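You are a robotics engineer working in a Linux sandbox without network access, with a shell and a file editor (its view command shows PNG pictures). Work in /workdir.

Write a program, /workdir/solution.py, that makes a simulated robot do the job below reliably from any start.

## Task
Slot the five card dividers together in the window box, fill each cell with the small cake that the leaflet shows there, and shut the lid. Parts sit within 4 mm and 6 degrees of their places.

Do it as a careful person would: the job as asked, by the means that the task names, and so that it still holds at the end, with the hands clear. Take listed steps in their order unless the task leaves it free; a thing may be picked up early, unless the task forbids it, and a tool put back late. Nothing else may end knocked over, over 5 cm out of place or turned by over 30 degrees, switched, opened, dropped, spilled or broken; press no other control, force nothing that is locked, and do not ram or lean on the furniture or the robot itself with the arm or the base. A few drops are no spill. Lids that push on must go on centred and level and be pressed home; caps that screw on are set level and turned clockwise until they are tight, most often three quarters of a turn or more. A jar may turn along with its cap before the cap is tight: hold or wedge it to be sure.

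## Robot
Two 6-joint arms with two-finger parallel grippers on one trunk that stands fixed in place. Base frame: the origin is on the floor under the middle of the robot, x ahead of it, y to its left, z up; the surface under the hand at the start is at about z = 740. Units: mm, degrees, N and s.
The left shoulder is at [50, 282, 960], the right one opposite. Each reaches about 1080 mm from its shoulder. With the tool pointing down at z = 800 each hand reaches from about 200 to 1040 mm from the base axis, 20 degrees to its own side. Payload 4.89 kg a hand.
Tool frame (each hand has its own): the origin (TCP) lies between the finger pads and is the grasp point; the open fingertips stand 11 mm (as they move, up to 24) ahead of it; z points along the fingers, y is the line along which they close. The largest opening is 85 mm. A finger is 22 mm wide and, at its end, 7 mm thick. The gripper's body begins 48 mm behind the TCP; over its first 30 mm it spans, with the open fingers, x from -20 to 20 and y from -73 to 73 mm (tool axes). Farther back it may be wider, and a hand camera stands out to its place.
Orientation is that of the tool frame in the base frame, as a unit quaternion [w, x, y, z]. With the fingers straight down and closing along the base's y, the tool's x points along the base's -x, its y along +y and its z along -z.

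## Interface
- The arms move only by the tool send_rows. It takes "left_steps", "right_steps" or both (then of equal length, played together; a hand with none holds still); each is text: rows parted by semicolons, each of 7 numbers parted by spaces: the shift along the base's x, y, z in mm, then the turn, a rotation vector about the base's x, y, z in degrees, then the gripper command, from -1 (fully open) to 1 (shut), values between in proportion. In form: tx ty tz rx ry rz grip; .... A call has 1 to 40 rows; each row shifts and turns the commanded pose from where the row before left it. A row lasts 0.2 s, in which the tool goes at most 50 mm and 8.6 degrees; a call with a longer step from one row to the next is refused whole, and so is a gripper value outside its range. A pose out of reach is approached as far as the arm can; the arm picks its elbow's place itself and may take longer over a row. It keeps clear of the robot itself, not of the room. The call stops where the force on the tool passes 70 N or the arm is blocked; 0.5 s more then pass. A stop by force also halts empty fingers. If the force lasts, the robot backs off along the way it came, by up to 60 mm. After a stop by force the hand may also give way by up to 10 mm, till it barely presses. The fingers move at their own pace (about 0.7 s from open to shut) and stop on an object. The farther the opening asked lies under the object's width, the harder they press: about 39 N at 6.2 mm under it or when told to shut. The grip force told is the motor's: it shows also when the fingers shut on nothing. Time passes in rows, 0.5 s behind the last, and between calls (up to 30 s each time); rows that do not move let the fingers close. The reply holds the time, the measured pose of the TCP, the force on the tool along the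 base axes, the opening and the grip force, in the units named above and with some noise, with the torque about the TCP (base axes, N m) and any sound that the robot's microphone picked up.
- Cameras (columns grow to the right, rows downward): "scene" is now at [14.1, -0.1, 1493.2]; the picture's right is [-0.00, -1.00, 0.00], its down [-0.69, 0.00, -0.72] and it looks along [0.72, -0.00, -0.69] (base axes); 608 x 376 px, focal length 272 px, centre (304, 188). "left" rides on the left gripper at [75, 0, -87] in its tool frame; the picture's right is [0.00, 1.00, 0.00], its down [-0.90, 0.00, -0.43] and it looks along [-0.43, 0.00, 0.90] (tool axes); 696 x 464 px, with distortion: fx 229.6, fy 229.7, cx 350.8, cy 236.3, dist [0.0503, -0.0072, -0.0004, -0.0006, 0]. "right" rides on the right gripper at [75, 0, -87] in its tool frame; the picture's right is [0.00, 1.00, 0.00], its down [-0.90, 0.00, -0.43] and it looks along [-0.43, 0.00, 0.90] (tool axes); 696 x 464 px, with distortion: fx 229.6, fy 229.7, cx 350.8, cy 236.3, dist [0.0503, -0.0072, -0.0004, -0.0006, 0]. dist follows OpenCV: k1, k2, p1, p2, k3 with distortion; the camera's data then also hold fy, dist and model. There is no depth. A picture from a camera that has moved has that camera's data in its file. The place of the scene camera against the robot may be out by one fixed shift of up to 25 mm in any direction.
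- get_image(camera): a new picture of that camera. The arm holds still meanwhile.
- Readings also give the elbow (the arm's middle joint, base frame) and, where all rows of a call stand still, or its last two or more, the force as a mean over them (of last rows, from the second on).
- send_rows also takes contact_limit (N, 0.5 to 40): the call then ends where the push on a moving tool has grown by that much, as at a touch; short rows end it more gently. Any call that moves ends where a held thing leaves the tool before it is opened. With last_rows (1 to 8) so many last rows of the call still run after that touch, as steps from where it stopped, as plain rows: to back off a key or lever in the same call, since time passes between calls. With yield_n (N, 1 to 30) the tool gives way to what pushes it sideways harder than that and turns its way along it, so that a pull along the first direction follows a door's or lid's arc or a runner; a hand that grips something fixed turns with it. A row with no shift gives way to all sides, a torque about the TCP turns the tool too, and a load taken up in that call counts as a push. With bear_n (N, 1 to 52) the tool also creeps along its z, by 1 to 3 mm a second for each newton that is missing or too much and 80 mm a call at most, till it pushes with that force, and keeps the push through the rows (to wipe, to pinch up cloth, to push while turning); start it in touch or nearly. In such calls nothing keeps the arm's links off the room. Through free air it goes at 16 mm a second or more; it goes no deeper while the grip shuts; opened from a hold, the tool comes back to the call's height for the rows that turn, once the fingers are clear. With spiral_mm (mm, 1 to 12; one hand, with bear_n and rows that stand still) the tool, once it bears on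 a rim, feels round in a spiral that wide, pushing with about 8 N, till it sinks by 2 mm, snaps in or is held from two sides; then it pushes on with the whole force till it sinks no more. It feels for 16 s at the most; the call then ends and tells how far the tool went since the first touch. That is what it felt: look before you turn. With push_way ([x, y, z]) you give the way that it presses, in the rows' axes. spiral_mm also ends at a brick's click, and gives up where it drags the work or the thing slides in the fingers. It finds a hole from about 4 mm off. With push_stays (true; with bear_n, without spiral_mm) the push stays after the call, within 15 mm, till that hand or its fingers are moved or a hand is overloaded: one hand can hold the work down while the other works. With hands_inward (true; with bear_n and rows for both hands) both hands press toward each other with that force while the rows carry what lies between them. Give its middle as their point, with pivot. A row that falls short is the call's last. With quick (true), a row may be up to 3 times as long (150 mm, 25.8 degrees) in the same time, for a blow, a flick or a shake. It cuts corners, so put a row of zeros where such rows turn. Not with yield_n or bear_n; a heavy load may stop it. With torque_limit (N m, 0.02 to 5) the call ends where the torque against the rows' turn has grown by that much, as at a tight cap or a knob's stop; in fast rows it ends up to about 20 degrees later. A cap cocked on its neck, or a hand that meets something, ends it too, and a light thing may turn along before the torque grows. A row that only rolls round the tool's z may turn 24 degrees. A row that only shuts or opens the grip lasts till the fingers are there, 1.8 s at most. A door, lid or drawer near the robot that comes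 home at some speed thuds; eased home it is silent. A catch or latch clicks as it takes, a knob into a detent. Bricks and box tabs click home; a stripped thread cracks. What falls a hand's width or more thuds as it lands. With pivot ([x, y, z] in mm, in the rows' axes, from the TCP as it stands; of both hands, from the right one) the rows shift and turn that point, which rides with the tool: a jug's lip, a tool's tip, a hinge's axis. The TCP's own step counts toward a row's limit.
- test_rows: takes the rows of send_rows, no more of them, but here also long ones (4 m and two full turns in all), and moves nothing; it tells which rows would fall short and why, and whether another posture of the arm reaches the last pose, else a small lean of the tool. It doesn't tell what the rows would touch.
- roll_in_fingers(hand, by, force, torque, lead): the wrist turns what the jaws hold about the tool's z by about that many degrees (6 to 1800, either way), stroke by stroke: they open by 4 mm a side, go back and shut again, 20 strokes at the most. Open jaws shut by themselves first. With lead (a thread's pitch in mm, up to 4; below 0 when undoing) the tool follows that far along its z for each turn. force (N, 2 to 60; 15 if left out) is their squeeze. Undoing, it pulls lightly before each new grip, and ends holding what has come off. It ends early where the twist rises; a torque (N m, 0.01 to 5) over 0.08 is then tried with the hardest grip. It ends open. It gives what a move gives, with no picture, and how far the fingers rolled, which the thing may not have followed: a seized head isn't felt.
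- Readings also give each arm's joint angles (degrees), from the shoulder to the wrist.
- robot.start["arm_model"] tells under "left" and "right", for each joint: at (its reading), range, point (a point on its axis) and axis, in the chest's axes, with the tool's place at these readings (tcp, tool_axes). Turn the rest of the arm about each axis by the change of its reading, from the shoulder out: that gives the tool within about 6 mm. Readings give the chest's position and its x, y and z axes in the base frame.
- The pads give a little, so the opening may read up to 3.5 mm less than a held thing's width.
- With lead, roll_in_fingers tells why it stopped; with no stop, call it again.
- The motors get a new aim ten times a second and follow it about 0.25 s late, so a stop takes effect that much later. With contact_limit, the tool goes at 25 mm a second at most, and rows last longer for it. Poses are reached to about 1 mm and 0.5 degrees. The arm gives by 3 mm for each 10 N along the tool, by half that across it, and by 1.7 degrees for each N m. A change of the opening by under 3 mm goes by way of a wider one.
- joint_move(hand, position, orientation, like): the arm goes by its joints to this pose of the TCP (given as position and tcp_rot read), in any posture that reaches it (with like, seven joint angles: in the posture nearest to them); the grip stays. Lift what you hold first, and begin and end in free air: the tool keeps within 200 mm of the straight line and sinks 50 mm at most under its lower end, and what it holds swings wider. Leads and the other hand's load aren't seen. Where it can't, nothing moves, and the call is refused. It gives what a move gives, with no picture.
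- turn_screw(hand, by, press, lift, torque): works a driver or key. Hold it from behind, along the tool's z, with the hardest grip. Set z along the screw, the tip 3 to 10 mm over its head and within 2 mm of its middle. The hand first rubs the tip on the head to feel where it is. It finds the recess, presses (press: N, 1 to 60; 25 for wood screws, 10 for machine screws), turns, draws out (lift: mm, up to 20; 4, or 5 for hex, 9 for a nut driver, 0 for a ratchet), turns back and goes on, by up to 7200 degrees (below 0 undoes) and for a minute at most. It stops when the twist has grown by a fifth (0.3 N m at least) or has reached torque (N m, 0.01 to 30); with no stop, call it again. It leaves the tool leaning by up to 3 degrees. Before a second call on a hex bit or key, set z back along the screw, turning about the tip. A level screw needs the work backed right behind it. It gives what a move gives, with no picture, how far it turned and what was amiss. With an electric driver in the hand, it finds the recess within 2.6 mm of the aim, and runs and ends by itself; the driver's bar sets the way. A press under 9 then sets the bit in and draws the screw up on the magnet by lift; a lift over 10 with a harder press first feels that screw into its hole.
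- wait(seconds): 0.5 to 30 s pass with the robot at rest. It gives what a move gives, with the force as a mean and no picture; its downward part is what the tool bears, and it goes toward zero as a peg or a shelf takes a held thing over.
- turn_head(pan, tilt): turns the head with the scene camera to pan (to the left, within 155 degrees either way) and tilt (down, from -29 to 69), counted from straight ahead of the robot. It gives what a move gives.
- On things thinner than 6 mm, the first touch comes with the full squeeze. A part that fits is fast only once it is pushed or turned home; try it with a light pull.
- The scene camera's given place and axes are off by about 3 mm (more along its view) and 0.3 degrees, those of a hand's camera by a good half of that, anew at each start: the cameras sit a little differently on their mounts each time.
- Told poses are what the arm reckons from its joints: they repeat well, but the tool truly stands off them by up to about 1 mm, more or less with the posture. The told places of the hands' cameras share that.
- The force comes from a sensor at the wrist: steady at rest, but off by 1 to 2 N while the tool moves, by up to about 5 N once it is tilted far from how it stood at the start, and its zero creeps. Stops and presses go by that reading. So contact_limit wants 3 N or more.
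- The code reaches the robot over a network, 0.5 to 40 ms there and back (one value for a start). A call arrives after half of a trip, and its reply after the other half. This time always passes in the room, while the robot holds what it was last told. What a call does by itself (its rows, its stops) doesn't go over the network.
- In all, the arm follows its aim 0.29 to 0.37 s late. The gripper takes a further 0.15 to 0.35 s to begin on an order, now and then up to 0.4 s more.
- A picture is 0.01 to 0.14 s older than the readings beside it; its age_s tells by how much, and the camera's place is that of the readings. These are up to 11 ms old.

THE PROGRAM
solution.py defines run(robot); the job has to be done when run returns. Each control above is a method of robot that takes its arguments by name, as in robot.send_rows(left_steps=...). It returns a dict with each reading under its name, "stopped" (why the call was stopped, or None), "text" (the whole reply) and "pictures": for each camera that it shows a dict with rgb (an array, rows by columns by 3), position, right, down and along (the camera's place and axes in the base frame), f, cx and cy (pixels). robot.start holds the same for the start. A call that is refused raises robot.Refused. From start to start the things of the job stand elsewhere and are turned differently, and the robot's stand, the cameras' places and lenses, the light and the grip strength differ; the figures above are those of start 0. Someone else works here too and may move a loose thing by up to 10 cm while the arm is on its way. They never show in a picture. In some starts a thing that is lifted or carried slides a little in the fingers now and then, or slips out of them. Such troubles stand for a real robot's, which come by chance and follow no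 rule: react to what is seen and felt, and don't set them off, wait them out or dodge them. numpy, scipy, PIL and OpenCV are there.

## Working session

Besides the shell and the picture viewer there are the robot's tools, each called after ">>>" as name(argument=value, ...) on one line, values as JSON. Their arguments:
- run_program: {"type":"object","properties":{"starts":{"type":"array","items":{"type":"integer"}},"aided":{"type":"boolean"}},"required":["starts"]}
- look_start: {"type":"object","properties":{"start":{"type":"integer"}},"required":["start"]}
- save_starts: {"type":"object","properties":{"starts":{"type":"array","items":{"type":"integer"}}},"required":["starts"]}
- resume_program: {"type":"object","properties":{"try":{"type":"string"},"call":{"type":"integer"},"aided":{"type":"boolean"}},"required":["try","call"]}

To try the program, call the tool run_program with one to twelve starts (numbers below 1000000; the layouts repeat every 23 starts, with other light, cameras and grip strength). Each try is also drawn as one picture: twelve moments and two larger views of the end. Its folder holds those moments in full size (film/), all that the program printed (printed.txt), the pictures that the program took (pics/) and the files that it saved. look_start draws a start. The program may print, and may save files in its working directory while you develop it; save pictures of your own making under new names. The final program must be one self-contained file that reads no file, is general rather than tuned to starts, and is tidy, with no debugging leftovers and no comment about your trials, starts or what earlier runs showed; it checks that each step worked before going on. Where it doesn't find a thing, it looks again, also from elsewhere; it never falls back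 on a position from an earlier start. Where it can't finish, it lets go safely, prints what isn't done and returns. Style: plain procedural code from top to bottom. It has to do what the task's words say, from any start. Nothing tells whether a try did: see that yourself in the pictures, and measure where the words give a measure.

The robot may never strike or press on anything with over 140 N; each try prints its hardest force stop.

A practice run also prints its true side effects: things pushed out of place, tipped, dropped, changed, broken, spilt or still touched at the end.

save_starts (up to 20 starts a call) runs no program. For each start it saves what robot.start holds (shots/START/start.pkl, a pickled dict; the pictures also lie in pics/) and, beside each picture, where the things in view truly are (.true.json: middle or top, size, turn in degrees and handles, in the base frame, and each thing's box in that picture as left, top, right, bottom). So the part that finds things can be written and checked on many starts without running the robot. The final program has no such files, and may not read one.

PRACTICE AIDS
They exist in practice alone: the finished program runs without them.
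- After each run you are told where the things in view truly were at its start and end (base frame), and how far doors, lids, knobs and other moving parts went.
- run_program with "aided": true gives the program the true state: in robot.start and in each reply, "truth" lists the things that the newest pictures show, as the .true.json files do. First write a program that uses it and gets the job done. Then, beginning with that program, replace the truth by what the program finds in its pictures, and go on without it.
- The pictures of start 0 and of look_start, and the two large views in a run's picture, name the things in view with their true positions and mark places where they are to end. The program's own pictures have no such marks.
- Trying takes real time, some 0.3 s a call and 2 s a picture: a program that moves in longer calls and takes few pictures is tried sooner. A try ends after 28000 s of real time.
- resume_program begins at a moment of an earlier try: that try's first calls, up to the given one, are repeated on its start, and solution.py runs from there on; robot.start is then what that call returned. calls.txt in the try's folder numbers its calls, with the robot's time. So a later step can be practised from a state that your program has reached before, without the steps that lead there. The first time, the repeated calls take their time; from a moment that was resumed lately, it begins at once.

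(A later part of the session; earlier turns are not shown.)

```bash
cd /workdir; cat dev/p9_act.py
```

```text
# ---------------------------------------------------------------- handling the cakes

def squeeze(hand):
    """The grip force as a mean over several readings, since a cake is held more gently than one reading tells."""
    forces = [grip_force(hand)]
    while len(forces) < 4 and sum(forces) < 2.6:
        rest(hand)
        forces.append(grip_force(hand))
    return np.mean(forces)


def holds(hand):
    return squeeze(hand) > 0.3 and opening(hand) > 1.2


def release(hand, width):
    set_opening(hand, width)
    state["load"][hand] = state["held"][hand] = None


def follow_cake(cake, hand):
    """How far the cake stands from where it was noted, as far as this hand's camera can tell."""
    view = look(hand)
    seen = fit_level([view], cake, 6.0) if cake["kind"] else fit_cup([view], cake["middle"])
    shift, sight = seen["middle"] - cake["middle"], cake["middle"] - view["place"]
    if tilt_of(cake) > 10.0 or np.linalg.norm(sight[:2]) > -sight[2]:
        across = view["tool"][1][:, 1]
        shift = across * (shift @ across) * (cake["kind"] is not None)
    if np.linalg.norm(shift) > 9.0 or seen["quality"] < (0.45 if cake["kind"] else -1.0):
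        raise Trouble("a cake is not where it was")
    cake["middle"] = cake["middle"] + shift
    return np.append(shift, (0.0, 0.0))


def note_held(cake, hand, grip):
    cake["where"], cake["grip"] = "hand", grip
    state["held"][hand] = cake
    state["load"][hand] = np.array([[*(cake["middle"] - grip[:3]) @ tool_axes(grip), 25.0]])


def lift_cake(cake, hand):
    """Closes the fingers gently on the cake and lifts it."""
    grip = state["pose"][hand]
    for width, least in ((CAKE_WIDTH, 0.6), (CAKE_WIDTH - 1.0, 0.5), (CAKE_WIDTH - 2.0, 0.3)):
        set_opening(hand, width)
        if squeeze(hand) > least:
            break
        set_opening(hand, CAKE_OPENING)
    else:
        raise Trouble("the fingers closed on no cake")
    note_held(cake, hand, grip)
    glide(hand, [raised(grip, 40.0)], 14.0)


def take_cake(cake, hand, grip):
    travel(hand, backed(grip, 70.0), CAKE_OPENING)
    for back in (30.0, 0.0):
        grip = grip + follow_cake(cake, hand)
        glide(hand, [backed(grip, back)], 12.0)
    lift_cake(cake, hand)


def put_cake(cake, hand, drop):
    """Sets the held cake down on the table or the board."""
    travel(hand, raised(drop, 40.0))
    glide(hand, [raised(drop, 8.0)], 12.0)
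    feel(hand, drop, 4.0, 1.5)
    placed = carried(cake, drop)
    cake.update(where="table", middle=placed["middle"], axis=UP if placed["axis"][2] > 0.77 else placed["axis"])
    release(hand, CAKE_OPENING)
    glide(hand, [backed(state["pose"][hand], 70.0)], 14.0)


def shift_cake(cake, boxes, fetchers=tuple(SIDE)):
    """Moves a cake to a free place clear of the box's frames, and turns it toward upright on the way."""
    inspect(cake)
    plan = plan_shift(cake, boxes, fetchers)
    if plan is None:
        raise Trouble("a cake lies where no hand can take it")
    hand, grip, drop = plan
    take_cake(cake, hand, grip)
    put_cake(cake, hand, drop)
    inspect(cake)


def stand_cakes_up():
    for _ in range(4 * len(CELLS)):
        toppled = [cake for cake in cakes_at("table") if tilt_of(cake) > 10.0]
        if not toppled:
            return
        shift_cake(min(toppled, key=tilt_of), [state["box"]])
    raise Trouble("the toppled cakes do not stay upright")


def lower_cake(cake, hand, cell):
    """Sets the held cake in the middle of its cell."""
    for _ in range(3):
        pose = cell_pose(hand, cell, state["box"])
        if pose is None:
            raise Trouble("a cell is out of reach")
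        turn = pose[3] - state["box"][2]
        travel(hand, raised(pose, 50.0))
        view = look(hand)
        if box_stays(hand, view):
            break
    else:
        raise Trouble("the box does not stay in its place")
    take_measured_pose(hand)
    held = carried(cake, state["pose"][hand])
    seen = fit_level([view], held, 4.0)
    slide = (seen["middle"] - held["middle"]) @ heading(pose[3])
    if seen["quality"] < 0.35 or abs(slide) > 3.5:
        raise Trouble("the cake has slid in the fingers or out of them")
    pose = over_cell(cell, state["box"], [state["box"][2] + turn])[0]
    pose[:3] -= heading(pose[3]) * (slide - np.clip(0.4 * slide, -0.6, 0.6))
    glide(hand, [raised(pose, 50.0), raised(pose, 20.0)], 10.0)
    if feel(hand, pose, 4.0, 2.0) and state["pose"][hand][2] > pose[2] + 4.0:
        glide(hand, [raised(pose, 50.0)], 10.0)
        raise Trouble("the cake does not go down into its cell")
    cake.update(where="cell", cell=cell, middle=to_world(state["box"], CELLS[cell]), axis=UP)
    release(hand, CELL_OPENING)
    glide(hand, [raised(pose, 10.0)], 4.0)
    glide(hand, [raised(pose, 50.0)], 14.0)
    if fit_level([look(hand)], cake, 4.0)["quality"] < 0.08:
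        raise Trouble("the cake is not to be seen in its cell")


def fill_cell(cell):
    """Brings a cake of the kind that the leaflet shows to a cell, by way of the table if one hand cannot."""
    for _ in range(4):
        if any(cake["cell"] == cell for cake in cakes_at("cell")):
            return
        stand_cakes_up()
        hands = cell_hands(cell, state["box"])
        cakes = [cake for cake in cakes_at("table") if cake["kind"] == state["kinds"][cell]]
        if not cakes or not hands:
            raise Trouble("no %s cake can be brought to its cell" % state["kinds"][cell])
        ways = [(cake, *grip) for cake in cakes if (grip := plain_grip(cake, hands))]
        if ways:
            cake, hand, grip = ways[0]
            take_cake(cake, hand, grip)
            lower_cake(cake, hand, cell)
        else:
            shift_cake(cakes[0], [state["box"]], hands)
    raise Trouble("no cake gets within reach of its cell")


# ---------------------------------------------------------------- handling the box and the cards

def drag_box(goal):
    """Slides the box by a wall to the goal."""
    plan = plan_drag(state["box"], goal)
    if plan is None:
        raise Trouble("no hand can slide the box")
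    hand, wall, grip = plan
    travel(hand, raised(drag_path(state["box"], goal, wall, grip, 2)[0], 45.0), WALL_OPENING)
    follow_box([look(hand)])
    path = drag_path(state["box"], goal, wall, grip, 12)
    glide(hand, [raised(path[0], 45.0), raised(path[0], 18.0)], 12.0)
    if feel(hand, path[0], 5.0, 3.0):
        raise Trouble("the fingers do not get over the box's wall")
    set_opening(hand, 0.0)
    if not holds(hand):
        raise Trouble("the fingers closed on no wall")
    glide(hand, path[1:], 10.0, 3.0)
    note_box(goal)
    set_opening(hand, WALL_OPENING)
    glide(hand, [raised(path[-1], 45.0)], 12.0)
    follow_box([look(hand)], 9.0)


def bring_box_near():
    """Slides the box to where the arms reach all of it, after clearing the cakes out of its way."""
    for _ in range(3):
        plan = plan_box()
        if plan is None:
            raise Trouble("there is no place at which the arms reach the whole box")
        goal, blocking = plan
        if np.allclose(goal, state["box"]):
            return
        for cake in blocking:
            shift_cake(cake, np.linspace(state["box"], goal, 8))
        drag_box(goal)
        if workable(state["box"]):
            return
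    raise Trouble("the box does not get within reach")


def pick_card(card, hand, grip, frame, foot):
    """Pinches a card that stands in this frame with its foot at that height, and lifts it."""
    pose = pinch(frame, foot + CARD_HEIGHT - CARD_GRIP_DEPTH, grip)
    set_opening(hand, CARD_OPENING)
    travel(hand, raised(pose, 60.0))
    glide(hand, [raised(pose, 18.0)], 14.0)
    if feel(hand, pose, 5.0, 3.0):
        raise Trouble("the fingers do not get over a divider")
    set_opening(hand, 0.0)
    if not holds(hand):
        raise Trouble("the fingers closed on no divider")
    spine = to_world(frame, combinations(np.linspace(-0.46, 0.46, 13) * card["length"], [0], [foot + 14]))
    state["load"][hand] = np.column_stack([(spine - pose[:3]) @ tool_axes(pose), np.full(len(spine), 14.0)])
    card.update(where="hand", grip=pinch(card["frame"], BOARD_Z + CARD_HEIGHT - CARD_GRIP_DEPTH, grip))
    state["held"][hand] = card
    glide(hand, [raised(pose, 20.0)], 5.0)
    glide(hand, [raised(pose, 60.0)], 14.0)


def take_card(card, hand, grip):
    """Takes a card from the rack, or from where it stands loose in the box."""
    if card["where"] == "loose":
        turn = plan_way_in(card, hand, [grip], state["box"])[1]
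        pick_card(card, hand, grip, seat(card, state["box"]) + card["off"] + [0, 0, turn], FLOOR_Z + card["proud"])
        return
    travel(hand, raised(pinch(card["frame"], BOARD_Z + CARD_HEIGHT - CARD_GRIP_DEPTH, grip), 60.0), CARD_OPENING + 22.0)
    frame, quality = fit_frame([look(hand)], card_pairs(card["length"], BOARD_Z + CARD_HEIGHT, False), card["frame"],
                               4.0, 0.5)
    if quality < 0.1:
        raise Trouble("a divider is not where it was")
    card["frame"][:2] = to_world(card["frame"], to_frame(card["frame"], frame) * (0, 1, 0))[:2]
    pick_card(card, hand, grip, card["frame"], BOARD_Z)


def sink(hand, home, lift, limit=5.0, step=1.5, enough=4.0):
    """Feels its way down between edges, if need be from a little to either side. Tells how far it stays short."""
    def shortfall(offset):
        goal = home + np.append(offset * heading(home[3] + 90.0), (0.0, 0.0))
        glide(hand, [raised(state["pose"][hand], home[2] + lift - state["pose"][hand][2]), raised(goal, lift)], 6.0)
        feel(hand, raised(goal, -2.0), limit, step)
        if state["held"][hand] is not None and not holds(hand):
            raise Trouble("the divider has slipped from the fingers")
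        return state["pose"][hand][2] - home[2]

    shortfalls = {}
    for offset in (0.0, 0.9, -0.9, 1.8, -1.8, 2.7, -2.7):
        shortfalls[offset] = shortfall(offset)
        if shortfalls[offset] < enough:
            return shortfalls[offset]
    return shortfall(min(shortfalls, key=lambda offset: shortfalls[offset] + 0.5 * abs(offset)))


def lower_card(card, hand, grip):
    """Brings the held card askew under the rim, turns it straight and feels it down into its slots."""
    for _ in range(3):
        way = plan_way_in(card, hand, [grip], state["box"])
        if way is None:
            raise Trouble("a divider's seat is out of reach")
        travel(hand, card_path(card, state["box"], *way)[0])
        if box_stays(hand, look(hand)):
            break
    else:
        raise Trouble("the box does not stay in its place")
    over, under, straight, _ = card_path(card, state["box"], *way)
    glide(hand, [over])
    if feel(hand, under, 4.0, 2.5):
        raise Trouble("the divider does not get under the box's rim")
    glide(hand, [straight], 5.0, 2.0)
    follow_box([look(hand)])
    home, along = card_path(card, state["box"], *way)[3], heading(straight[3])
    home[:3] -= along * ((home[:3] - straight[:3]) @ along)
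    shortfall = sink(hand, home, straight[2] - home[2])
    if shortfall > CARD_GRIP_DEPTH + 3.0:
        raise Trouble("the divider does not find its slots")
    card.update(where="loose", proud=0.0, off=np.zeros(3))
    release(hand, CARD_OPENING)
    glide(hand, [raised(state["pose"][hand], 55.0)], 12.0)
    view = look(hand)
    follow_box([view])
    if shortfall > 4.0:
        press_card(card)
    note_card(card, [view])
    if card["where"] != "box":
        raise Trouble("the divider does not sit in its place")


def fingers_in_box(frames, tips, alongs, width):
    """The hand and the tool poses with the fingertips at that height across each frame, within the box."""
    grips = combinations(alongs, FLIPS, (0.0, -8.0, 8.0, -16.0, 16.0))
    paths = np.array([[pinch(frame, tips, grip, width) for frame in frames] for grip in grips])
    paths = np.concatenate([paths, raised(paths[:, :1], 45.0)], 1)
    blocks = obstacles(("box", *cakes_at("astray"))) + wall_blocks(state["box"])
    effort = 0.3 * abs(grips[:, 2]) + 0.005 * abs(paths[:, 0, 3])
    rooms = {hand: room_along(hand, paths, width, blocks) for hand in SIDE}
    score, hand, index = max((min(room, 6.0) - effort[index] - 1e3 * (room < 1.0), hand, index) for hand in SIDE
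                             for index, room in enumerate(rooms[hand]))
    if score < -500.0:
        raise Trouble("no hand reaches into the box")
    return hand, paths[index, :-1]


def press_card(card):
    """Presses a card home by its middle, and notes how far its top still stands too high."""
    hand, (pose,) = fingers_in_box([seat(card, state["box"])], FLOOR_Z + CARD_HEIGHT, (0.0,), 0.0)
    travel(hand, raised(pose, 45.0), 0.0)
    glide(hand, [raised(pose, 22.0)], 12.0)
    feel(hand, raised(pose, -3.0), 6.0, 1.0)
    card["proud"] = max(0.0, state["pose"][hand][2] - pose[2])
    glide(hand, [raised(pose, 45.0)], 12.0)


def square_card(card):
    """Takes a short card in the box by the top of one end and turns it square."""
    home = seat(card, state["box"])
    hand, (start, goal) = fingers_in_box([home + card["off"], home], FLOOR_Z + CARD_HEIGHT - 3.5, (-45.0, 45.0), 9.0)
    travel(hand, raised(start, 45.0), 9.0)
    glide(hand, [raised(start, 22.0)], 12.0)
    feel(hand, start, 4.0, 2.0)
    set_opening(hand, 0.0)
    glide(hand, [raised(goal, state["pose"][hand][2] - start[2])], 1.5, 1.5)
    set_opening(hand, 9.0)
    glide(hand, [raised(goal, 22.0)], 8.0)
    glide(hand, [raised(goal, 45.0)], 12.0)


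def set_card(card):
    if card["where"] == "box":
        return
    if card["where"] == "lost":
        card["where"] = "rack"
    plan = plan_card(card, state["box"])
    if plan is None and plan_card(card, state["box"], state["cakes"]):
        shift_cake(min(cakes_at("table"), key=lambda cake: np.linalg.norm(cake["middle"][:2] - card["frame"][:2])),
                   [state["box"]])
        plan = plan_card(card, state["box"])
    if plan is None:
        raise Trouble("no hand can bring a divider to the box")
    take_card(card, *plan)
    lower_card(card, *plan)
    if abs(card["off"][2]) > 3.5:
        square_card(card)


# ---------------------------------------------------------------- setting the box right, and the lid

def centre_cake(cake):
    """Draws a cake to the middle of its cell with the shut fingers resting lightly on its top."""
    way, points = off_centre(cake), surface(cake)
    rolling = np.cross(cake["axis"], UP)
    way += rolling * (way @ rolling)
    way *= 1.0 + 2.0 / max(np.linalg.norm(way), 2.0)
    top = cake["middle"][2] + points[np.hypot(*points[:, :2].T) < 12.0, 2].max(initial=CAKE_HEIGHT / 2)
    frames = [(*place[:2], state["box"][2]) for place in (cake["middle"], cake["middle"] + way)]
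    hand, (start, goal) = fingers_in_box(frames, top - 3.0, (0.0,), 0.0)
    travel(hand, raised(start, 45.0), 0.0)
    glide(hand, [raised(start, 10.0)], 12.0)
    feel(hand, start, 4.0, 1.0)
    start[2] = goal[2] = max(start[2], state["pose"][hand][2] - 2.5)
    glide(hand, [start, goal], 1.0)
    glide(hand, [raised(goal, 8.0)], 2.0)
    glide(hand, [raised(goal, 45.0)], 12.0)


def fetch_stray(cake):
    """Takes a cake that lies amiss out of the box and sets it on the table. Tells whether the fingers fit round it."""
    plan = plan_fetch(cake)
    if plan is None:
        return False
    hand, grip, high, wide = plan
    noted = cake["middle"]
    travel(hand, raised(high, 45.0), wide, (cake,))
    follow_box([look(hand)])
    grip, high = (pose + np.append(cake["middle"] - noted, (0.0, 0.0)) for pose in (grip, high))
    glide(hand, [raised(high, 45.0), raised(high, 16.0)], 10.0)
    feel(hand, high, 4.0, 1.0)
    set_opening(hand, CAKE_WIDTH)
    sink(hand, grip, high[2] - grip[2], 4.0, 1.0, 2.0)
    grip = state["pose"][hand]
    for _ in range(7):
        if squeeze(hand) < 0.6:
            set_opening(hand, state["width"][hand] - 1.5)
        elif play(hand, between([grip, raised(grip, 12.0)], 3.0)[1:]) or not holds(hand):
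            feel(hand, grip, 4.0, 1.0)
        else:
            note_held(cake, hand, grip)
            put_back(cake, hand)
            return True
    raise Trouble("a cake in the box does not stay in the fingers")


def tidy_box():
    """Takes strays out of the box, turns the cards square and centres the cakes, till a look shows nothing amiss."""
    slack = 0.0
    for _ in range(8):
        look_into_box()
        strays = sorted(cakes_at("astray"), key=lambda cake: -cake["middle"][2])
        if any(fetch_stray(cake) for cake in strays):
            continue
        askew = [card for card in cards_at("box") if abs(card["off"][2]) > 3.0 + slack]
        aside = [cake for cake in cakes_at("cell") if np.linalg.norm(off_centre(cake)) > 2.3 + slack]
        if not strays and not askew and not aside:
            return
        for cake in strays + aside:
            centre_cake(cake)
        for card in askew:
            square_card(card)
        slack = min(slack + 0.3, 1.2)
    raise Trouble("things in the box do not stay in their places")


def finish_box():
    """Makes sure that each cell has its cake and that all sits right."""
    for cell in range(len(CELLS)):
        fill_cell(cell)
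    tidy_box()
    if len({cake["cell"] for cake in cakes_at("cell")}) < len(CELLS):
        raise Trouble("a cell is without its cake")


def lead_lid():
    """Leads the lid down with one finger and presses it home."""
    plan = plan_lid(state["box"])
    if plan is None:
        raise Trouble("no hand reaches the lid")
    hand, grip = plan
    angles = np.arange(state["lid"] + 8.0, 5.9, -1.5)
    travel(hand, raised(lid_path(state["box"], grip, angles)[0], 30.0), LID_OPENING)
    if state["lid"] > 90.0:
        follow_box([look(hand)])
    path = lid_path(state["box"], grip, angles)
    glide(hand, [raised(path[0], 30.0), path[0]], 8.0)
    glide(hand, path[1:])
    shut = lid_path(state["box"], grip, [0.0])[0]
    feel(hand, raised(shut, -4.0), 5.0, 1.0)
    glide(hand, [raised(shut, 30.0)], 8.0)
    glide(hand, [within_reach(hand, raised(shut, 130.0))])


def shut_lid():
    for _ in range(3):
        lead_lid()
        state["lid"] = 60.0
        state["lid"] = lid_angle(views_of(to_world(state["box"], (0, -40.0, RIM_Z)), 270.0, 3))
        if state["lid"] < 2.5:
            return
    raise Trouble("the lid does not shut")


# ---------------------------------------------------------------- the job

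def still_held(thing, hand):
    return holds(hand) or (thing.get("kind") is not None
                           and fit_level([look(hand)], carried(thing, state["pose"][hand]), 4.0)["quality"] > 0.5)


def put_back(thing, hand):
    """Sets a held card in its rack, or a held cake on a free place."""
    glide(hand, [raised(state["pose"][hand], max(0.0, RIM_Z + 58.0 - state["pose"][hand][2]))], 10.0)
    if "kind" in thing:
        drop = plan_drop(thing, hand, thing["grip"], thing["grip"][4], tilt_of(thing), [state["box"]], SIDE)
        put_cake(thing, hand, thing["grip"] if drop is None else drop)
    else:
        travel(hand, raised(thing["grip"], 45.0))
        sink(hand, thing["grip"], 30.0)
        thing["where"] = "rack"


def free_hand(hand):
    """Puts back what the hand still holds and draws it out of the work."""
    thing = state["held"][hand]
    if thing is not None and still_held(thing, hand):
        put_back(thing, hand)
    elif thing is not None:
        thing["where"] = "lost"
    release(hand, CARD_OPENING if state["width"][hand] <= CARD_OPENING else max(state["width"][hand], CELL_OPENING))
    if state["pose"][hand][2] < RIM_Z + 60.0:
        glide(hand, [within_reach(hand, backed(state["pose"][hand], 60.0))], 10.0)


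def take_stock():
    """Frees the hands, looks at everything anew and sets right what has gone amiss in the box."""
    for hand in SIDE:
        free_hand(hand)
    if state["lid"] > 90.0:
        all_seen = look_round()
        if not workable(state["box"]):
            bring_box_near()
        if cards_at("box", "lost") or not all_seen:
            tidy_box()


def attempt(step, *things):
    """Does a step; after trouble it takes stock and tries again."""
    for tries in range(8):
        try:
            if tries:
                take_stock()
            return step(*things)
        except (Trouble, state["robot"].Refused) as trouble:
            print("Trouble:", trouble)
            last = trouble
    raise Trouble(last)


def park():
    """Leaves both hands empty and clear of the work."""
    for hand in (*SIDE, *SIDE):
        try:
            if np.linalg.norm(state["pose"][hand] - rest_pose(hand)) > 20.0:
                free_hand(hand)
                travel(hand, rest_pose(hand), alone=False)
        except (Trouble, state["robot"].Refused) as trouble:
            print("Trouble:", trouble)


def run(robot):
    begin(robot)
    try:
        attempt(look_round)
        read = attempt(read_leaflet)
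        attempt(bring_box_near)
        if not read and not attempt(read_leaflet):
            raise Trouble("the leaflet cannot be read")
        for card in state["cards"]:
            attempt(set_card, card)
        for cell in range(len(CELLS)):
            attempt(fill_cell, cell)
        attempt(finish_box)
        attempt(shut_lid)
    except Trouble as trouble:
        print("Given up: %s. Not done: %d dividers, %d cakes and the lid."
              % (trouble, len(SLOTS) + 1 - len(cards_at("box")), len(CELLS) - len(cakes_at("cell"))))
    park()
```

```bash
cd /workdir; cat dev/x_log.py dev/s.sh dev/t.sh dev/build.py /tmp/ed.py
```

```text
# development-only logging (wraps the program's functions)
import sys, json, pickle, time, traceback
np.set_printoptions(suppress=True, precision=1, linewidth=220)
DEV={'truth':{}, 'data':[], 'n':0, 'depth':0, 't0':time.time(), 'last':[]}
def say(*a): print('%4d %5.0f'%(DEV['n'],time.time()-DEV['t0']),' '*DEV['depth'],*a,file=DEV['log'])
def brief(x):
    if isinstance(x,dict) and 'middle' in x: return '<%s %s t%.0f q%.2f %s>'%(x['kind'],x['middle'],tilt_of(x),x.get('quality',0),x['where'])
    if isinstance(x,dict) and 'slot' in x: return '<card %d %s %s>'%(x['slot'],x['frame'],x['where'])
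    if isinstance(x,dict): return '<view>'
    if isinstance(x,(list,tuple)): return '['+', '.join(brief(y) for y in x)+']'
    if isinstance(x,np.ndarray) and x.size>8: return 'arr%s'%(x.shape,)
    if isinstance(x,(float,np.floating)): return '%.2f'%x
    return str(x)
def true_near(p,names=None,r=40):
    T=[t for t in DEV['last'] if (names is None or any(n in t['name'] for n in names)) and np.linalg.norm(np.array(t['centre'][:2])-p[:2])<r]
    return ' '.join('TRUE(%s %s yaw%d t%d)'%(t['name'][:5],np.array(t['centre']),t['yaw'],t['tilt']) for t in T)
def traced(name,result=True,args=True,extra=None):
    f=globals()[name]
    def g(*a,**k):
        if args: say(name,*[brief(x) for x in a])
        DEV['depth']+=1
        try: r=f(*a,**k)
        finally: DEV['depth']-=1
        if result: say('=',name,brief(r),extra(a,r) if extra else '')
        return r
    globals()[name]=g
class Spy:
    def __init__(s,robot): s.robot=robot; s.start=robot.start; s.Refused=robot.Refused
    def send_rows(s,**k):
        DEV['n']+=1; r=s.robot.send_rows(**k); h='left' if 'left_steps' in k else 'right'
        snd=[l for l in r['text'].split('\n') if 'sound' in l.lower() or 'heard' in l.lower()]
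        if r['stopped'] or snd or 'contact_limit' in k or np.linalg.norm(r[h+'_contact_force'])>4:
            say('rows',h,np.array(r[h+'_position']),'F',np.array(r[h+'_contact_force']),'w',r[h+'_gripper_width'],'g',r[h+'_grip_force'],'STOP '+r['stopped'] if r['stopped'] else '',*snd)
        return r
    def get_image(s,camera):
        DEV['n']+=1; r=s.robot.get_image(camera=camera); p=dict(r['pictures'][camera]); p.pop('rgb')
        T=r.get('truth') or []; DEV['last']=T
        DEV['data'].append(dict(n=DEV['n'],tag=[f.name for f in traceback.extract_stack() if f.name not in ('g','look','get_image')][-3:],hand=camera,pose=state['pose'][camera].copy(),meas=measured(camera),width=opening(camera),cam=p,truth=T,
            state=pickle.dumps({k:v for k,v in state.items() if k not in ('robot','reading')})))
        h=state['held'][camera]
        if h is not None:
            place,axes=measured(camera); mid=place+axes@state['load'][camera][:,:3].mean(0)
            T=[t for t in T if np.linalg.norm(t['centre']-mid)<25]
            if T: say('INHAND',T[0]['name'],(T[0]['centre']-mid)@axes,'tilt',T[0]['tilt'])
        return r
for n in ('take_cake','put_cake','shift_cake','lower_cake','fill_cell','drag_box','take_card','lower_card','shut_lid','free_hand','look_round','square_card','press_card','centre_cake','fetch_stray','take_stock'): traced(n,False) if n in globals() else None
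for n in ('sink','lid_angle'): traced(n,True,False)
for n in ('plan_shift','plan_card','plan_drag','plan_lid','plan_box'): traced(n,True,False) if n in ('plan_shift','plan_box') else None
traced('inspect',True,False,lambda a,r:brief(a[0])+true_near(a[0]['middle'],KINDS))
traced('follow_cake',True,False,lambda a,r:brief(a[0])+true_near(a[0]['middle'],KINDS))
traced('note_card',True,False,lambda a,r:'%s %s off %s proud %.1f'%(a[0]['slot'],a[0]['where'],a[0]['off'],a[0]['proud']))
traced('lift_cake',True,False,lambda a,r:'w %.1f g %.1f'%(opening(a[1]),grip_force(a[1])))
traced('note_cakes',True,False,lambda a,r:'\n'+'\n'.join('            '+brief(c) for c in state['cakes']))
traced('read_leaflet',True,False,lambda a,r:' '.join(k[:3] for k in state['kinds']))
_ff=fit_frame
def fit_frame(views,pairs,guess,spread,turn):
    f,q=_ff(views,pairs,guess,spread,turn)
    say('fit_frame',len(views),f,'moved',f-guess,'q%.2f'%q,true_near(f,('box','divider'),12 if len(pairs)<150 else 30) if len(views)==1 else ''); return f,q
_fl=fit_level
def fit_level(views,cake,spread=0.0):
    r=_fl(views,cake,spread)
    if cake['where'] in ('hand','cell'): say('fit_level',brief(r),'moved',r['middle']-cake['middle'],'inbox',to_frame(state['box'],r['middle']),true_near(r['middle'],KINDS,20))
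    return r
def verdict(robot):
    T=list(robot.get_image(camera='scene').get('truth') or [])
    b=[t for t in T if t['name']=='window box']
    if not b: return
    box=np.array([*b[0]['centre'][:2],b[0]['yaw']],float)
    if abs(wrap(state['box'][2]-box[2]))<0.9: box[2]=state['box'][2]
    out=[]
    for t in T:
        p=to_frame(box,t['centre']); k=t['name'].split()[0]
        if k in KINDS:
            own=CELLS[2*KINDS.index(k):2*KINDS.index(k)+2]; d=p-own[np.argmin(np.linalg.norm(own-p,axis=1))]
            out.append('%s%s(%.1f,%.1f,%.0f t%d)'%('!!' if np.linalg.norm(d)>3.3 or t['tilt']>4 else '',k[:3],*d,t['tilt']))
        elif 'divider' in t['name']:
            x=0 if k=='long' else min(SLOTS,key=lambda s:abs(s-p[0])); d=p-(x,0,768.5); y=(t['yaw']-box[2]-(k!='long')*90+90)%180-90
            out.append('%s%s(%.1f,%.1f,%.0f y%.0f t%d)'%('!!' if np.linalg.norm(d)>3 or t['tilt']>4 or abs(y)>4 else '',k[:2],*d,y,t['tilt']))
        elif 'lid' in t['name']: out.append('lid%s'%{a:t[a] for a in t if a not in ('name','box','size','foot_top_z')})
    say('VERDICT n=%d'%len(out),' '.join(out))
_run=run
def run(robot):
    DEV['log']=open('log.txt','w',buffering=1)
    real=sys.stdout
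    class Tee:
        def write(s,t):
            real.write(t)
            if t.strip(): say('PRINT',t)
        def flush(s): real.flush()
    sys.stdout=Tee()
    try:
        _run(Spy(robot))
        verdict(robot)
    except Exception: say(traceback.format_exc()); raise
    finally:
        sys.stdout=real; pickle.dump(DEV['data'],open('data.pkl','wb'))
#!/bin/bash
# summary of logged runs: s.sh 023
for d in /workdir/runs/$1*; do echo "== $(basename $d)"; grep -E "PRINT|VERDICT|Traceback|Error|left the tool|thud" $d/log.txt | grep -v "stopped in row 1 .*left the tool" | grep -v "PRINT Trouble:$" | sed 's/; the commanded pose is now the measured one//; s/stopped in row//' | cut -c1-${2:-420}; done
#!/bin/bash
grep -hE "${2:-TRUTH|fetch_stray|plan_fetch|rows|lift_cake|centre|square|INHAND|VERD|open |squeeze|PRINT|Error|line }" /workdir/runs/$1*/log.txt | sed 's/; the commanded pose is now the measured one//; s/stopped in row//; s/(.* hand): the force on the tool changed.*/touch/' | cut -c6-${3:-300}
import sys,glob
parts=sorted(glob.glob('/workdir/dev/p[0-9]*.py'))
args=sys.argv[1:]
s=''.join(open(p).read() for p in parts)
for a in args: s+='\n\n'+open('/workdir/dev/'+a).read()
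open('/workdir/solution.py','w').write(s)
compile(s,'solution.py','exec')
def sub(path,old,new,count=1):
    s=open('/workdir/dev/'+path).read(); assert s.count(old)>=1,(path,old); open('/workdir/dev/'+path,'w').write(s.replace(old,new,count))
def cut(path,start,end,new):
    s=open('/workdir/dev/'+path).read(); i=s.index(start); j=s.index(end,i+1) if end else len(s); open('/workdir/dev/'+path,'w').write(s[:i]+new+s[j:])
```

```bash
cd /workdir; cat dev/p7_plan.py
```

```text
# ---------------------------------------------------------------- planning: cards, box wall and lid

CARD_GRIP_DEPTH, CARD_OPENING = 13.0, 18.0
WALL_GRIP_DEPTH, WALL_OPENING = 12.0, 24.0
LID_OPENING = 70.0
FLIPS = (-360.0, -180.0, 0.0, 180.0, 360.0)


def pinch(frame, tips, grip, width=CARD_THICK):
    """The tool pose that has its fingertips at that height, across the frame's x; grip is (along, flip, pitch)."""
    along, flip, pitch = grip
    return backed([*to_world(frame, (along, 0.0, tips)), frame[2] + flip, pitch], tip_lead(width))


def card_path(card, box, grip, turn, twist):
    """Tool poses that bring a held card over the box askew, under the rim, straight, and down to its seat."""
    tips, frame = CARD_HEIGHT - CARD_GRIP_DEPTH, seat(card, box) + [0.0, 0.0, turn]
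    askew = frame + [0.0, 0.0, twist * (26.0 if card["length"] == SHORT_CARD else 16.0)]
    return [pinch(askew, RIM_Z + 18 + tips, grip), pinch(askew, RIM_Z - 7 + tips, grip),
            pinch(frame, RIM_Z - 7 + tips, grip), pinch(frame, FLOOR_Z + tips, grip)]


def plan_way_in(card, hand, grips, box, skip=()):
    """The best of the grips, the card's half turns on the way and the side it goes in askew to; or None."""
    ways = [(grip, turn, twist) for grip in grips for turn in FLIPS for twist in (-1.0, 1.0)]
    if not ways:
        return None
    paths = np.array([card_path(card, box, *way) for way in ways])
    rooms = room_along(hand, paths, CARD_OPENING, obstacles(("box", card, *skip), box) + wall_blocks(box))
    best = np.argmax(np.minimum(rooms, 8.0) - 0.002 * (abs(paths[:, 3, 3]) + [abs(way[0][1]) for way in ways]))
    return ways[best] if rooms[best] > 2.0 else None


def plan_card(card, box, skip=()):
    """The hand and the grip with which a card gets from the rack into the box; None if there are none."""
    around = obstacles((card, *skip), box)
    alongs = (-20.0, 20.0) if card["length"] == SHORT_CARD else (0.0,)
    for lean in (0.0, 8.0, 16.0, 24.0, 30.0):
        for hand in ("right", "left"):
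            grips = combinations(alongs, FLIPS[1:4], sorted({-lean, lean}))
            picks = np.array([pinch(card["frame"], BOARD_Z + CARD_HEIGHT - CARD_GRIP_DEPTH, grip) for grip in grips])
            rooms = room_along(hand, np.stack([picks, raised(picks, 25), raised(picks, 60)], 1), CARD_OPENING, around)
            way = plan_way_in(card, hand, grips[rooms > 2.0], box, skip)
            if way:
                return hand, way[0]
    return None


def drag_path(start, goal, wall, grip, count):
    """Tool poses that hold a wall (its frame in the box) while the box slides from start to goal."""
    boxes = np.linspace(start, goal, count)
    return np.array([pinch([*to_world(box, (*wall[:2], 0))[:2], box[2] + wall[2]], RIM_Z - WALL_GRIP_DEPTH, grip)
                     for box in boxes])


def plan_drag(start, goal, skip=()):
    """The hand, the wall and the grip with which to slide the box to the goal; None if there are none."""
    ways = [((0.0, WALL / 2 - BOX_Y, 0.0), along) for along in (-110.0, -55.0, 0.0, 55.0, 110.0)]
    ways += [((side * (BOX_X - WALL / 2), 0.0, 90.0), along) for side in (-1, 1) for along in (-30.0, 25.0)]
    ways = [(wall, np.array([along, flip, pitch])) for wall, along in ways for flip in FLIPS
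            for pitch in (-30.0, -15.0, 0.0, 15.0, 30.0)]
    paths = np.array([drag_path(start, goal, wall, grip, 6) for wall, grip in ways])
    ends = [np.stack([paths[:, end], raised(paths[:, end], 45.0)], 1) for end in (0, -1)]
    effort = [0.15 * abs(grip[2]) + 0.03 * abs(grip[0]) + 0.04 * abs(wall[0]) for wall, grip in ways]
    best = (-1e3, None)
    for hand in SIDE:
        room = room_along(hand, paths, WALL_OPENING, obstacles(("box", "lid", *skip)))
        for box, end in zip((start, goal), ends):
            room = np.minimum(room, room_along(hand, end, WALL_OPENING, obstacles(("box", *skip), box)))
            far_walls = clearance(hand, raised(end[:, 0], WALL_GRIP_DEPTH + 8.0), WALL_OPENING, wall_blocks(box))
            room = np.minimum(room, np.where(far_walls > 2.0, 1e3, -1.0))
        scores = np.where(room > 3.0, np.minimum(room, 10.0) - effort, -1e3)
        if scores.max() > best[0]:
            best = (scores.max(), (hand, *ways[scores.argmax()]))
    return best[1]


def lid_path(box, grip, angles):
    """Tool poses in which the inner face of the rear finger leads the lid's edge, and later its tip the lid's top."""
    poses = []
    for angle in angles:
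        _, y, z = lid_point(0.0, LID_LENGTH, 0.0, angle)
        y += np.interp(angle, (0.0, 20.0, 50.0, 60.0), (4.0, 10.0, 10.0, 0.0)) - LID_OPENING / 2
        z += np.interp(angle, (0.0, 10.0, 20.0, 50.0, 60.0), (1.0, 0.0, -4.0, -5.0, -13.0))
        poses.append(pinch([*to_world(box, (0, y, 0))[:2], box[2]], z, grip, LID_OPENING))
    return np.array(poses)


def plan_lid(box, skip=()):
    """The hand and the grip with which to lead the lid shut; None if there are none."""
    grips = combinations((0.0, -50.0, 50.0, -100.0, 100.0), FLIPS, (0.0, -12.0, 12.0, -24.0, 24.0))
    paths = np.array([lid_path(box, grip, (LID_OPEN + 8, 110.0, 90.0, 60.0, 30.0, 0.0)) for grip in grips])
    paths = np.concatenate([paths, raised(paths[:, [0, -1]], 30.0)], 1)
    effort, best = 0.3 * abs(grips[:, 2]) + 0.03 * abs(grips[:, 0]) + 0.002 * abs(paths[:, 0, 3]), (-1e3, None)
    for hand in SIDE:
        room = room_along(hand, paths, LID_OPENING, obstacles(("box", "lid", *skip), box))
        scores = np.where(room > 3.0, -effort, -1e3)
        if scores.max() > best[0]:
            best = (scores.max(), (hand, grips[scores.argmax()]))
    return best[1]


# ---------------------------------------------------------------- planning: cakes

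CAKE_OPENING, CAKE_WIDTH, CELL_OPENING = 58.0, 39.5, 44.2
CELLS = combinations((-120.0, -60.0, 0.0, 60.0, 120.0), (31.0, -31.0), [FLOOR_Z + CAKE_HEIGHT / 2])
PITCHES, CELL_PITCH, CELL_LIFT = np.arange(-69.0, 43.0, 5.0), 6.0, 11.0
LEANING, ON_ITS_SIDE = 23.0, 76.0


def cake_poses(middles, turns, beyond):
    """Tool poses for each middle and each (yaw, pitch), with the fingertips so far beyond the middle."""
    poses = [[*middle, *turn] for middle in middles for turn in turns]
    return backed(poses, tip_lead(CAKE_WIDTH) - beyond)


def cake_room(hand, poses, blocks):
    """The clearance for gripping or letting go of a cake at each pose, with the ways there and away."""
    paths = np.stack([poses, backed(poses, 30.0), backed(poses, 70.0), raised(poses, 40.0)], 1)
    return room_along(hand, paths, (CAKE_OPENING,) * 3 + (CAKE_WIDTH,), blocks)


def cake_grips(cake, hands, pitches, beyond, box=None, square=True):
    """The possible grips as (clearance, hand, pose); with square, the fingers close square to a toppled cake's axis."""
    yaws = np.arange(-210.0, 211.0, 15.0)
    if square and 10.0 < tilt_of(cake) < 170.0:
        yaws = np.degrees(np.arctan2(cake["axis"][1], cake["axis"][0])) + np.array(FLIPS)
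    poses, blocks = cake_poses([cake["middle"]], combinations(yaws, pitches), beyond), obstacles((cake,), box)
    return [(room, hand, pose) for hand in hands for room, pose in zip(cake_room(hand, poses, blocks), poses)
            if room > 2.0]


def plain_grip(cake, hands, box=None):
    """The best grip from straight above as (hand, pose), or None."""
    grips = cake_grips(cake, hands, [CELL_PITCH], -1.0, box) if tilt_of(cake) < 10.0 else []
    return max(grips, key=lambda grip: min(grip[0], 12.0) - 0.02 * abs(grip[2][3]))[1:] if grips else None


def over_cell(cell, box, yaws):
    """Tool poses that hold a cake in a cell with the fingertips just clear of the cards' tops."""
    return cake_poses([to_world(box, CELLS[cell]) + UP * CELL_LIFT], combinations(yaws, [CELL_PITCH]), -1.0)


def cell_pose(hand, cell, box):
    """The pose in which the hand lets a cake down into a cell, its fingers clear of the walls; None if it cannot."""
    poses = over_cell(cell, box, box[2] + np.arange(-405.0, 406.0, 15.0))
    room = room_along(hand, np.stack([poses, raised(poses, 25.0), raised(poses, 50.0)], 1), CELL_OPENING,
                      lid_blocks(box, state["lid"]))
    walls = clearance(hand, poses, CELL_OPENING, wall_blocks(box))
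    scores = np.minimum(room, 8.0) + 3.0 * np.minimum(walls, 7.0) - 0.01 * abs(poses[:, 3])
    scores[(room < 3.0) | (walls < 0.0)] = -1e3
    return poses[scores.argmax()] if scores.max() > -1e3 else None


def cell_hands(cell, box):
    return [hand for hand in SIDE if cell_pose(hand, cell, box) is not None]


def reaches(hand, places, height, spare=12.0):
    """Whether the hand gets over these level places, pointing down."""
    flat = np.reshape(places, (-1, 2))
    poses = np.column_stack([flat, np.full(len(flat), height), np.zeros((len(flat), 2))])
    return (arm_shape(hand, poses)["spare"] > spare).reshape(np.shape(places)[:-1])


def rack_points():
    return np.vstack([to_world(card["frame"], combinations(np.linspace(-1, 1, 7) * card["length"] / 2, [0], [0]))
                      for card in state["cards"]])[:, :2]


def free_spots(cake, boxes):
    """Flat places to set a cake down on, clear of the box in each of its frames, with the room round each."""
    half_x, half_y = BOARD_HALF
    local = combinations(np.arange(25.0 - half_x, half_x, 22.0), np.arange(-half_y - 140, half_y + 140, 22.0), [0])
    spots = to_world(state["board"], local)
    from_edge = outside(local[:, :2], (-half_x, -half_y), (half_x, half_y))
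    spots[:, 2] = np.where(from_edge < 0.0, BOARD_Z, TABLE_Z)
    room = np.linalg.norm(spots[:, None, :2] - rack_points(), axis=-1).min(1) + 5.0
    boxes = np.atleast_2d(boxes)
    room = np.minimum(room, outside(into_frames(boxes, spots), (-BOX_X, -BOX_Y), (BOX_X, BOX_Y)).min(0))
    room = np.minimum(room, outside(into_frames(boxes[[0, -1]], spots), (-BOX_X, 0), (BOX_X, 140.0)).min(0))
    for other in state["cakes"]:
        if other is not cake and other["where"] == "table":
            room = np.minimum(room, np.linalg.norm(spots[:, :2] - other["middle"][:2], axis=1) - 10.0)
    good = (room > 50.0) & ((from_edge < -24.0) | (from_edge > 36.0)) & (abs(spots[:, 1]) < 490.0)
    return spots[good], room[good]


def rest_height(tilt):
    """How high a cake's middle is when it touches the ground tipped by so much."""
    height, radius = np.array(SHAPES["yam"])[:, :2].T
    return float(np.max((CAKE_HEIGHT / 2 - height) * np.cos(np.radians(tilt)) + radius * np.sin(np.radians(tilt))))


def turned_pitches(cake, pose, tilt):
    """The pitches at which a cake gripped in this pose comes to the given tilt."""
    toward = cake["axis"] @ heading(pose[3])
    senses = (-1.0, 1.0) if tilt_of(cake) > 170.0 else (1.0 if toward >= 0.0 else -1.0,)
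    pitches = [pose[4] + sense * (tilt_of(cake) - tilt) for sense in senses]
    return [pitch for pitch in pitches if PITCHES.min() - 1.0 <= pitch <= PITCHES.max() + 1.0]


def next_tilts(cake):
    """The tilts to which one grip can bring a cake on its way to upright, the best first."""
    tilt = tilt_of(cake)
    return (0.0,) if tilt < 40.0 else (0.0, 12.0) if tilt < 112.0 else (ON_ITS_SIDE, ON_ITS_SIDE + 5.0)


def plan_drop(cake, hand, grip, pitch, tilt, boxes, fetchers):
    """Where the hand can set down a cake that it took in the grip, so that it can be dealt with from there."""
    spots, room = free_spots(cake, boxes)
    served = [reaches(fetcher, spots[:, :2], 860.0) for fetcher in SIDE]
    wanted = np.any([near for fetcher, near in zip(SIDE, served) if fetcher in fetchers], 0)
    scores = np.minimum(room, 75.0 if tilt < 40 else 130.0) + 30.0 * np.sum(served, 0) * (tilt < 40)
    scores -= 0.04 * np.linalg.norm(spots - cake["middle"], axis=1) + 0.05 * abs(spots[:, 0] - 720.0)
    spots = spots[np.argsort(-scores)[wanted[np.argsort(-scores)]]] + UP * rest_height(tilt)
    turns = combinations(grip[3] + np.arange(-360.0, 360.0, 20.0), [pitch])
    axis, offset = (cake["axis"], cake["middle"] - grip[:3]) @ tool_axes(grip)
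    blocks = obstacles((cake,))
    for first in range(0, len(spots), 25):
        poses = np.array([[*spot, *turn] for spot in spots[first:first + 25] for turn in turns])
        middles = poses[:, :3].copy()
        poses[:, :3] -= tool_axes(poses) @ offset
        rooms = cake_room(hand, poses, blocks)
        order = np.argsort(0.002 * np.arange(len(poses)) + 0.005 * abs(poses[:, 3] - grip[3]) - np.minimum(rooms, 7.0))
        for index in order[rooms[order] > 2.0][:8]:
            placed = dict(cake, middle=middles[index], axis=tool_axes(poses[index]) @ axis if tilt > 40 else UP)
            if can_go_on(cake, placed, boxes[-1], fetchers):
                return poses[index]
    return None


def can_go_on(cake, placed, box, fetchers):
    """Whether a cake, once set down so, can be fetched or stood up."""
    cakes = state["cakes"]
    state["cakes"] = [other for other in cakes if other is not cake]
    if tilt_of(placed) < 10.0:
        good = plain_grip(placed, fetchers, box) is not None
    else:
        grips = cake_grips(placed, SIDE, PITCHES[::2], 6.0, box)
        goal = next_tilts(placed)[0]
        good = sum(len(turned_pitches(placed, pose, goal)) for room, _, pose in grips if room > 3.0) > 1
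    state["cakes"] = cakes
    return good


def plan_shift(cake, boxes, fetchers):
    """The hand, the grip and the pose to let go in, which move a cake to a free place and turn it toward upright."""
    tilt = tilt_of(cake)
    beyond = 2.0 if tilt < 40.0 else 6.0
    for goal, square in [(goal, True) for goal in (*next_tilts(cake), tilt)] + [(tilt, False)]:
        grips = cake_grips(cake, SIDE, PITCHES, beyond, square=square)
        ways = [(min(room, 7.0) - 0.002 * ((pose[4] + 8) ** 2 + (pitch + 8) ** 2) - 0.004 * abs(pose[3]), hand, pose,
                 pitch) for room, hand, pose in grips for pitch in turned_pitches(cake, pose, goal)]
        tried = set()
        for _, hand, pose, pitch in sorted(ways, key=lambda way: -way[0]):
            if (hand, round(pitch / 12.0)) not in tried and len(tried) < 8:
                tried.add((hand, round(pitch / 12.0)))
                drop = plan_drop(cake, hand, pose, pitch, goal, boxes, fetchers)
                if drop is not None:
                    return hand, pose, drop
    return None


def surface(cake):
    """Points on the surface of a cake, counted from its middle."""
    heights = np.linspace(0.0, CAKE_HEIGHT, 20)[:, None, None]
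    radii = np.interp(heights, (0.0, 18.0, 24.0, CAKE_HEIGHT), (17.0, CAKE_RADIUS, CAKE_RADIUS, 9.0))
    return ((heights - CAKE_HEIGHT / 2) * cake["axis"] + radii * (RING @ cross_axes(cake["axis"]))).reshape(-1, 3)


def plan_fetch(cake):
    """For a cake in the box: the hand, the grip, the pose just above the cards and the opening there; or None."""
    yaws, pitches, shifts = combinations(np.arange(-210.0, 211.0, 10.0), (0.0, 8.0), np.arange(-5.0, 5.1, 1.0)).T
    frames = np.column_stack([np.zeros((len(yaws), 2)), state["box"][2] % 10.0 + yaws])
    inward, axis = into_frames(frames, [off_centre(cake), cake["axis"]]).transpose(1, 0, 2)
    poses = np.column_stack([np.tile(cake["middle"] + UP * (1.0 + 3.0 * (tilt_of(cake) < 10.0)), (len(yaws), 1)),
                             frames[:, 2], pitches])
    poses[:, :3] += (tool_axes(poses) @ np.column_stack([-np.clip(inward[:, 0], -3, 3), shifts, 0 * yaws])[..., None])[..., 0]
    poses = backed(poses, tip_lead(CAKE_WIDTH))
    high = poses + [0.0, 0.0, max(FLOOR_Z + CARD_HEIGHT + 1.5 - cake["middle"][2], 0.0), 0.0, 0.0]
    others = [other for other in cakes_at("cell", "astray") if other is not cake]
    blocks = obstacles(("box", cake, *others)) + box_blocks()
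    blocks += [part for other in others for part in cake_blocks(other, 14.0)]
    askew = abs(axis[:, 0] * axis[:, 1])
    effort = 10.0 * askew + axis[:, 1] ** 2 + 0.1 * pitches + 0.1 * abs(shifts) + 0.003 * abs(yaws)
    best = (-1e3, None)
    for hand in SIDE:
        room = clearance(hand, poses, CAKE_WIDTH, blocks)
        straddles = clearance(hand, poses, CAKE_WIDTH - 12.0, box_blocks()) < 0.0
        rows = np.flatnonzero(reachable(hand, poses, 8.0) & (room > -1.0) & ~straddles & (askew < 0.4))
        for wide in (41.0, 45.0, 50.0, 56.0) if len(rows) else ():
            margin = wide - 2.0 * abs(shifts[rows]) - 38.0
            scores = 2.0 * np.minimum(room[rows], 3.0) + 0.4 * np.minimum(margin, 8.0) - effort[rows]
            above = room_along(hand, np.stack([high[rows], raised(high[rows], 45.0)], 1), wide, blocks)
            scores[(above < 0.1) | (margin < -3.0)] = -1e3
            if scores.max() > best[0]:
                best = (scores.max(), (hand, poses[rows[scores.argmax()]], high[rows[scores.argmax()]], wide))
    return best[1]


# ---------------------------------------------------------------- planning: where the box is best worked on

def box_candidates():
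    """Frames on the board and clear of the rack in which the arms reach the whole box, with a cost for each."""
    start, (half_x, half_y) = state["box"], BOARD_HALF
    local = combinations(np.arange(40.0 - half_x, half_x - 40, 15.0), np.arange(-half_y, half_y, 15.0), [0])
    frames = np.array([start] + [[x, y, start[2] + turn] for x, y, _ in to_world(state["board"], local)
                                 for turn in np.arange(-100.0, 101.0, 10.0)])
    feet = out_of_frames(frames, combinations((-100, 100), (-45, 45))).reshape(-1, 2)
    feet = into_frames(state["board"][None], feet).reshape(len(frames), -1, 2)
    frames = frames[outside(feet, -BOARD_HALF, BOARD_HALF).max(1) < 0.0]
    cells = np.array([reaches(hand, out_of_frames(frames, CELLS), 860.0) for hand in SIDE])
    frames, cells = frames[cells.any(0).all(1)], cells[:, cells.any(0).all(1)]
    shift = np.linalg.norm(frames[:, :2] - start[:2], axis=1) + 2.0 * abs(frames[:, 2] - start[2])
    costs = 0.003 * shift + 0.6 * (shift > 0.0)
    for card in cards_at("rack"):
        places = out_of_frames(frames, [(card["slot"], 0.0)])[:, 0]
        yaws, needed = frames[:, 2] + seat(card, np.zeros(3))[2], np.full(len(frames), 1e4)
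        for pitch in (24.0, -24.0, 16.0, -16.0, 8.0, -8.0, 0.0):
            poses = np.column_stack([places, np.full(len(frames), 850.0), yaws, np.full(len(frames), pitch)])
            needed[arm_shape("right", poses)["spare"] > 30.0] = abs(pitch)
        shaded = outside(into_frames(frames, [card["frame"]])[:, 0], (-BOX_X, 0), (BOX_X, 140.0)) < 40.0
        costs += 0.008 * needed + 1e3 * shaded
    return frames[costs < 50.0], cells[:, costs < 50.0], costs[costs < 50.0]


def swept(frames, points):
    """How near the box comes to each point (columns) as it slides to each frame (rows)."""
    return np.min([outside(into_frames(state["box"] + part * (frames - state["box"]), points), (-BOX_X, -BOX_Y),
                           (BOX_X, BOX_Y)) for part in np.linspace(0.0, 1.0, 11)], 0)


def workable(box):
    """Whether the cards, the cakes and the lid could all be handled with the box in this frame."""
    return (all(cell_hands(cell, box) for cell in range(len(CELLS))) and plan_lid(box, state["cakes"])
            and all(plan_card(card, box, state["cakes"]) for card in cards_at("rack")))


def plan_box():
    """The frame to work on the box in and the cakes to clear away first, with the least extra handling; or None."""
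    frames, cells, costs = box_candidates()
    cakes = cakes_at("table")
    places = np.reshape([cake["middle"][:2] for cake in cakes], (-1, 2))
    now = state["box"][None]
    near_rack = swept(frames, rack_points())
    costs += 1e3 * (near_rack < np.minimum(14.0, swept(now, rack_points()) - 1.0)).any(1)
    shaded = outside(into_frames(frames, places), (-BOX_X, BOX_Y), (BOX_X, 140.0)) < 25.0
    blocking = (swept(frames, places) < np.minimum(40.0, swept(now, places) - 1.0)) | shaded
    for index, cake in enumerate(cakes):
        if not cake_grips(cake, SIDE, PITCHES[::2], 2.0):
            costs += 1e3 * blocking[:, index]
        if tilt_of(cake) < 10.0:
            own = [cell for cell, kind in enumerate(state["kinds"]) if kind == cake["kind"]]
            near = np.array([reaches(hand, cake["middle"][:2], 860.0) for hand in SIDE])
            direct = cells[near][:, :, own].any(0).mean(1) if own else 1.0
            costs += np.where(blocking[:, index], 1.2, 1.0 - direct)
    for index in [index for index in np.argsort(costs)[:400] if costs[index] < 500.0][::3][:40]:
        box, first = frames[index], [cake for cake, flag in zip(cakes, blocking[index]) if flag]
        if workable(box) and (np.allclose(box, state["box"]) or plan_drag(state["box"], box, first)):
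            return box, first
    return None
```

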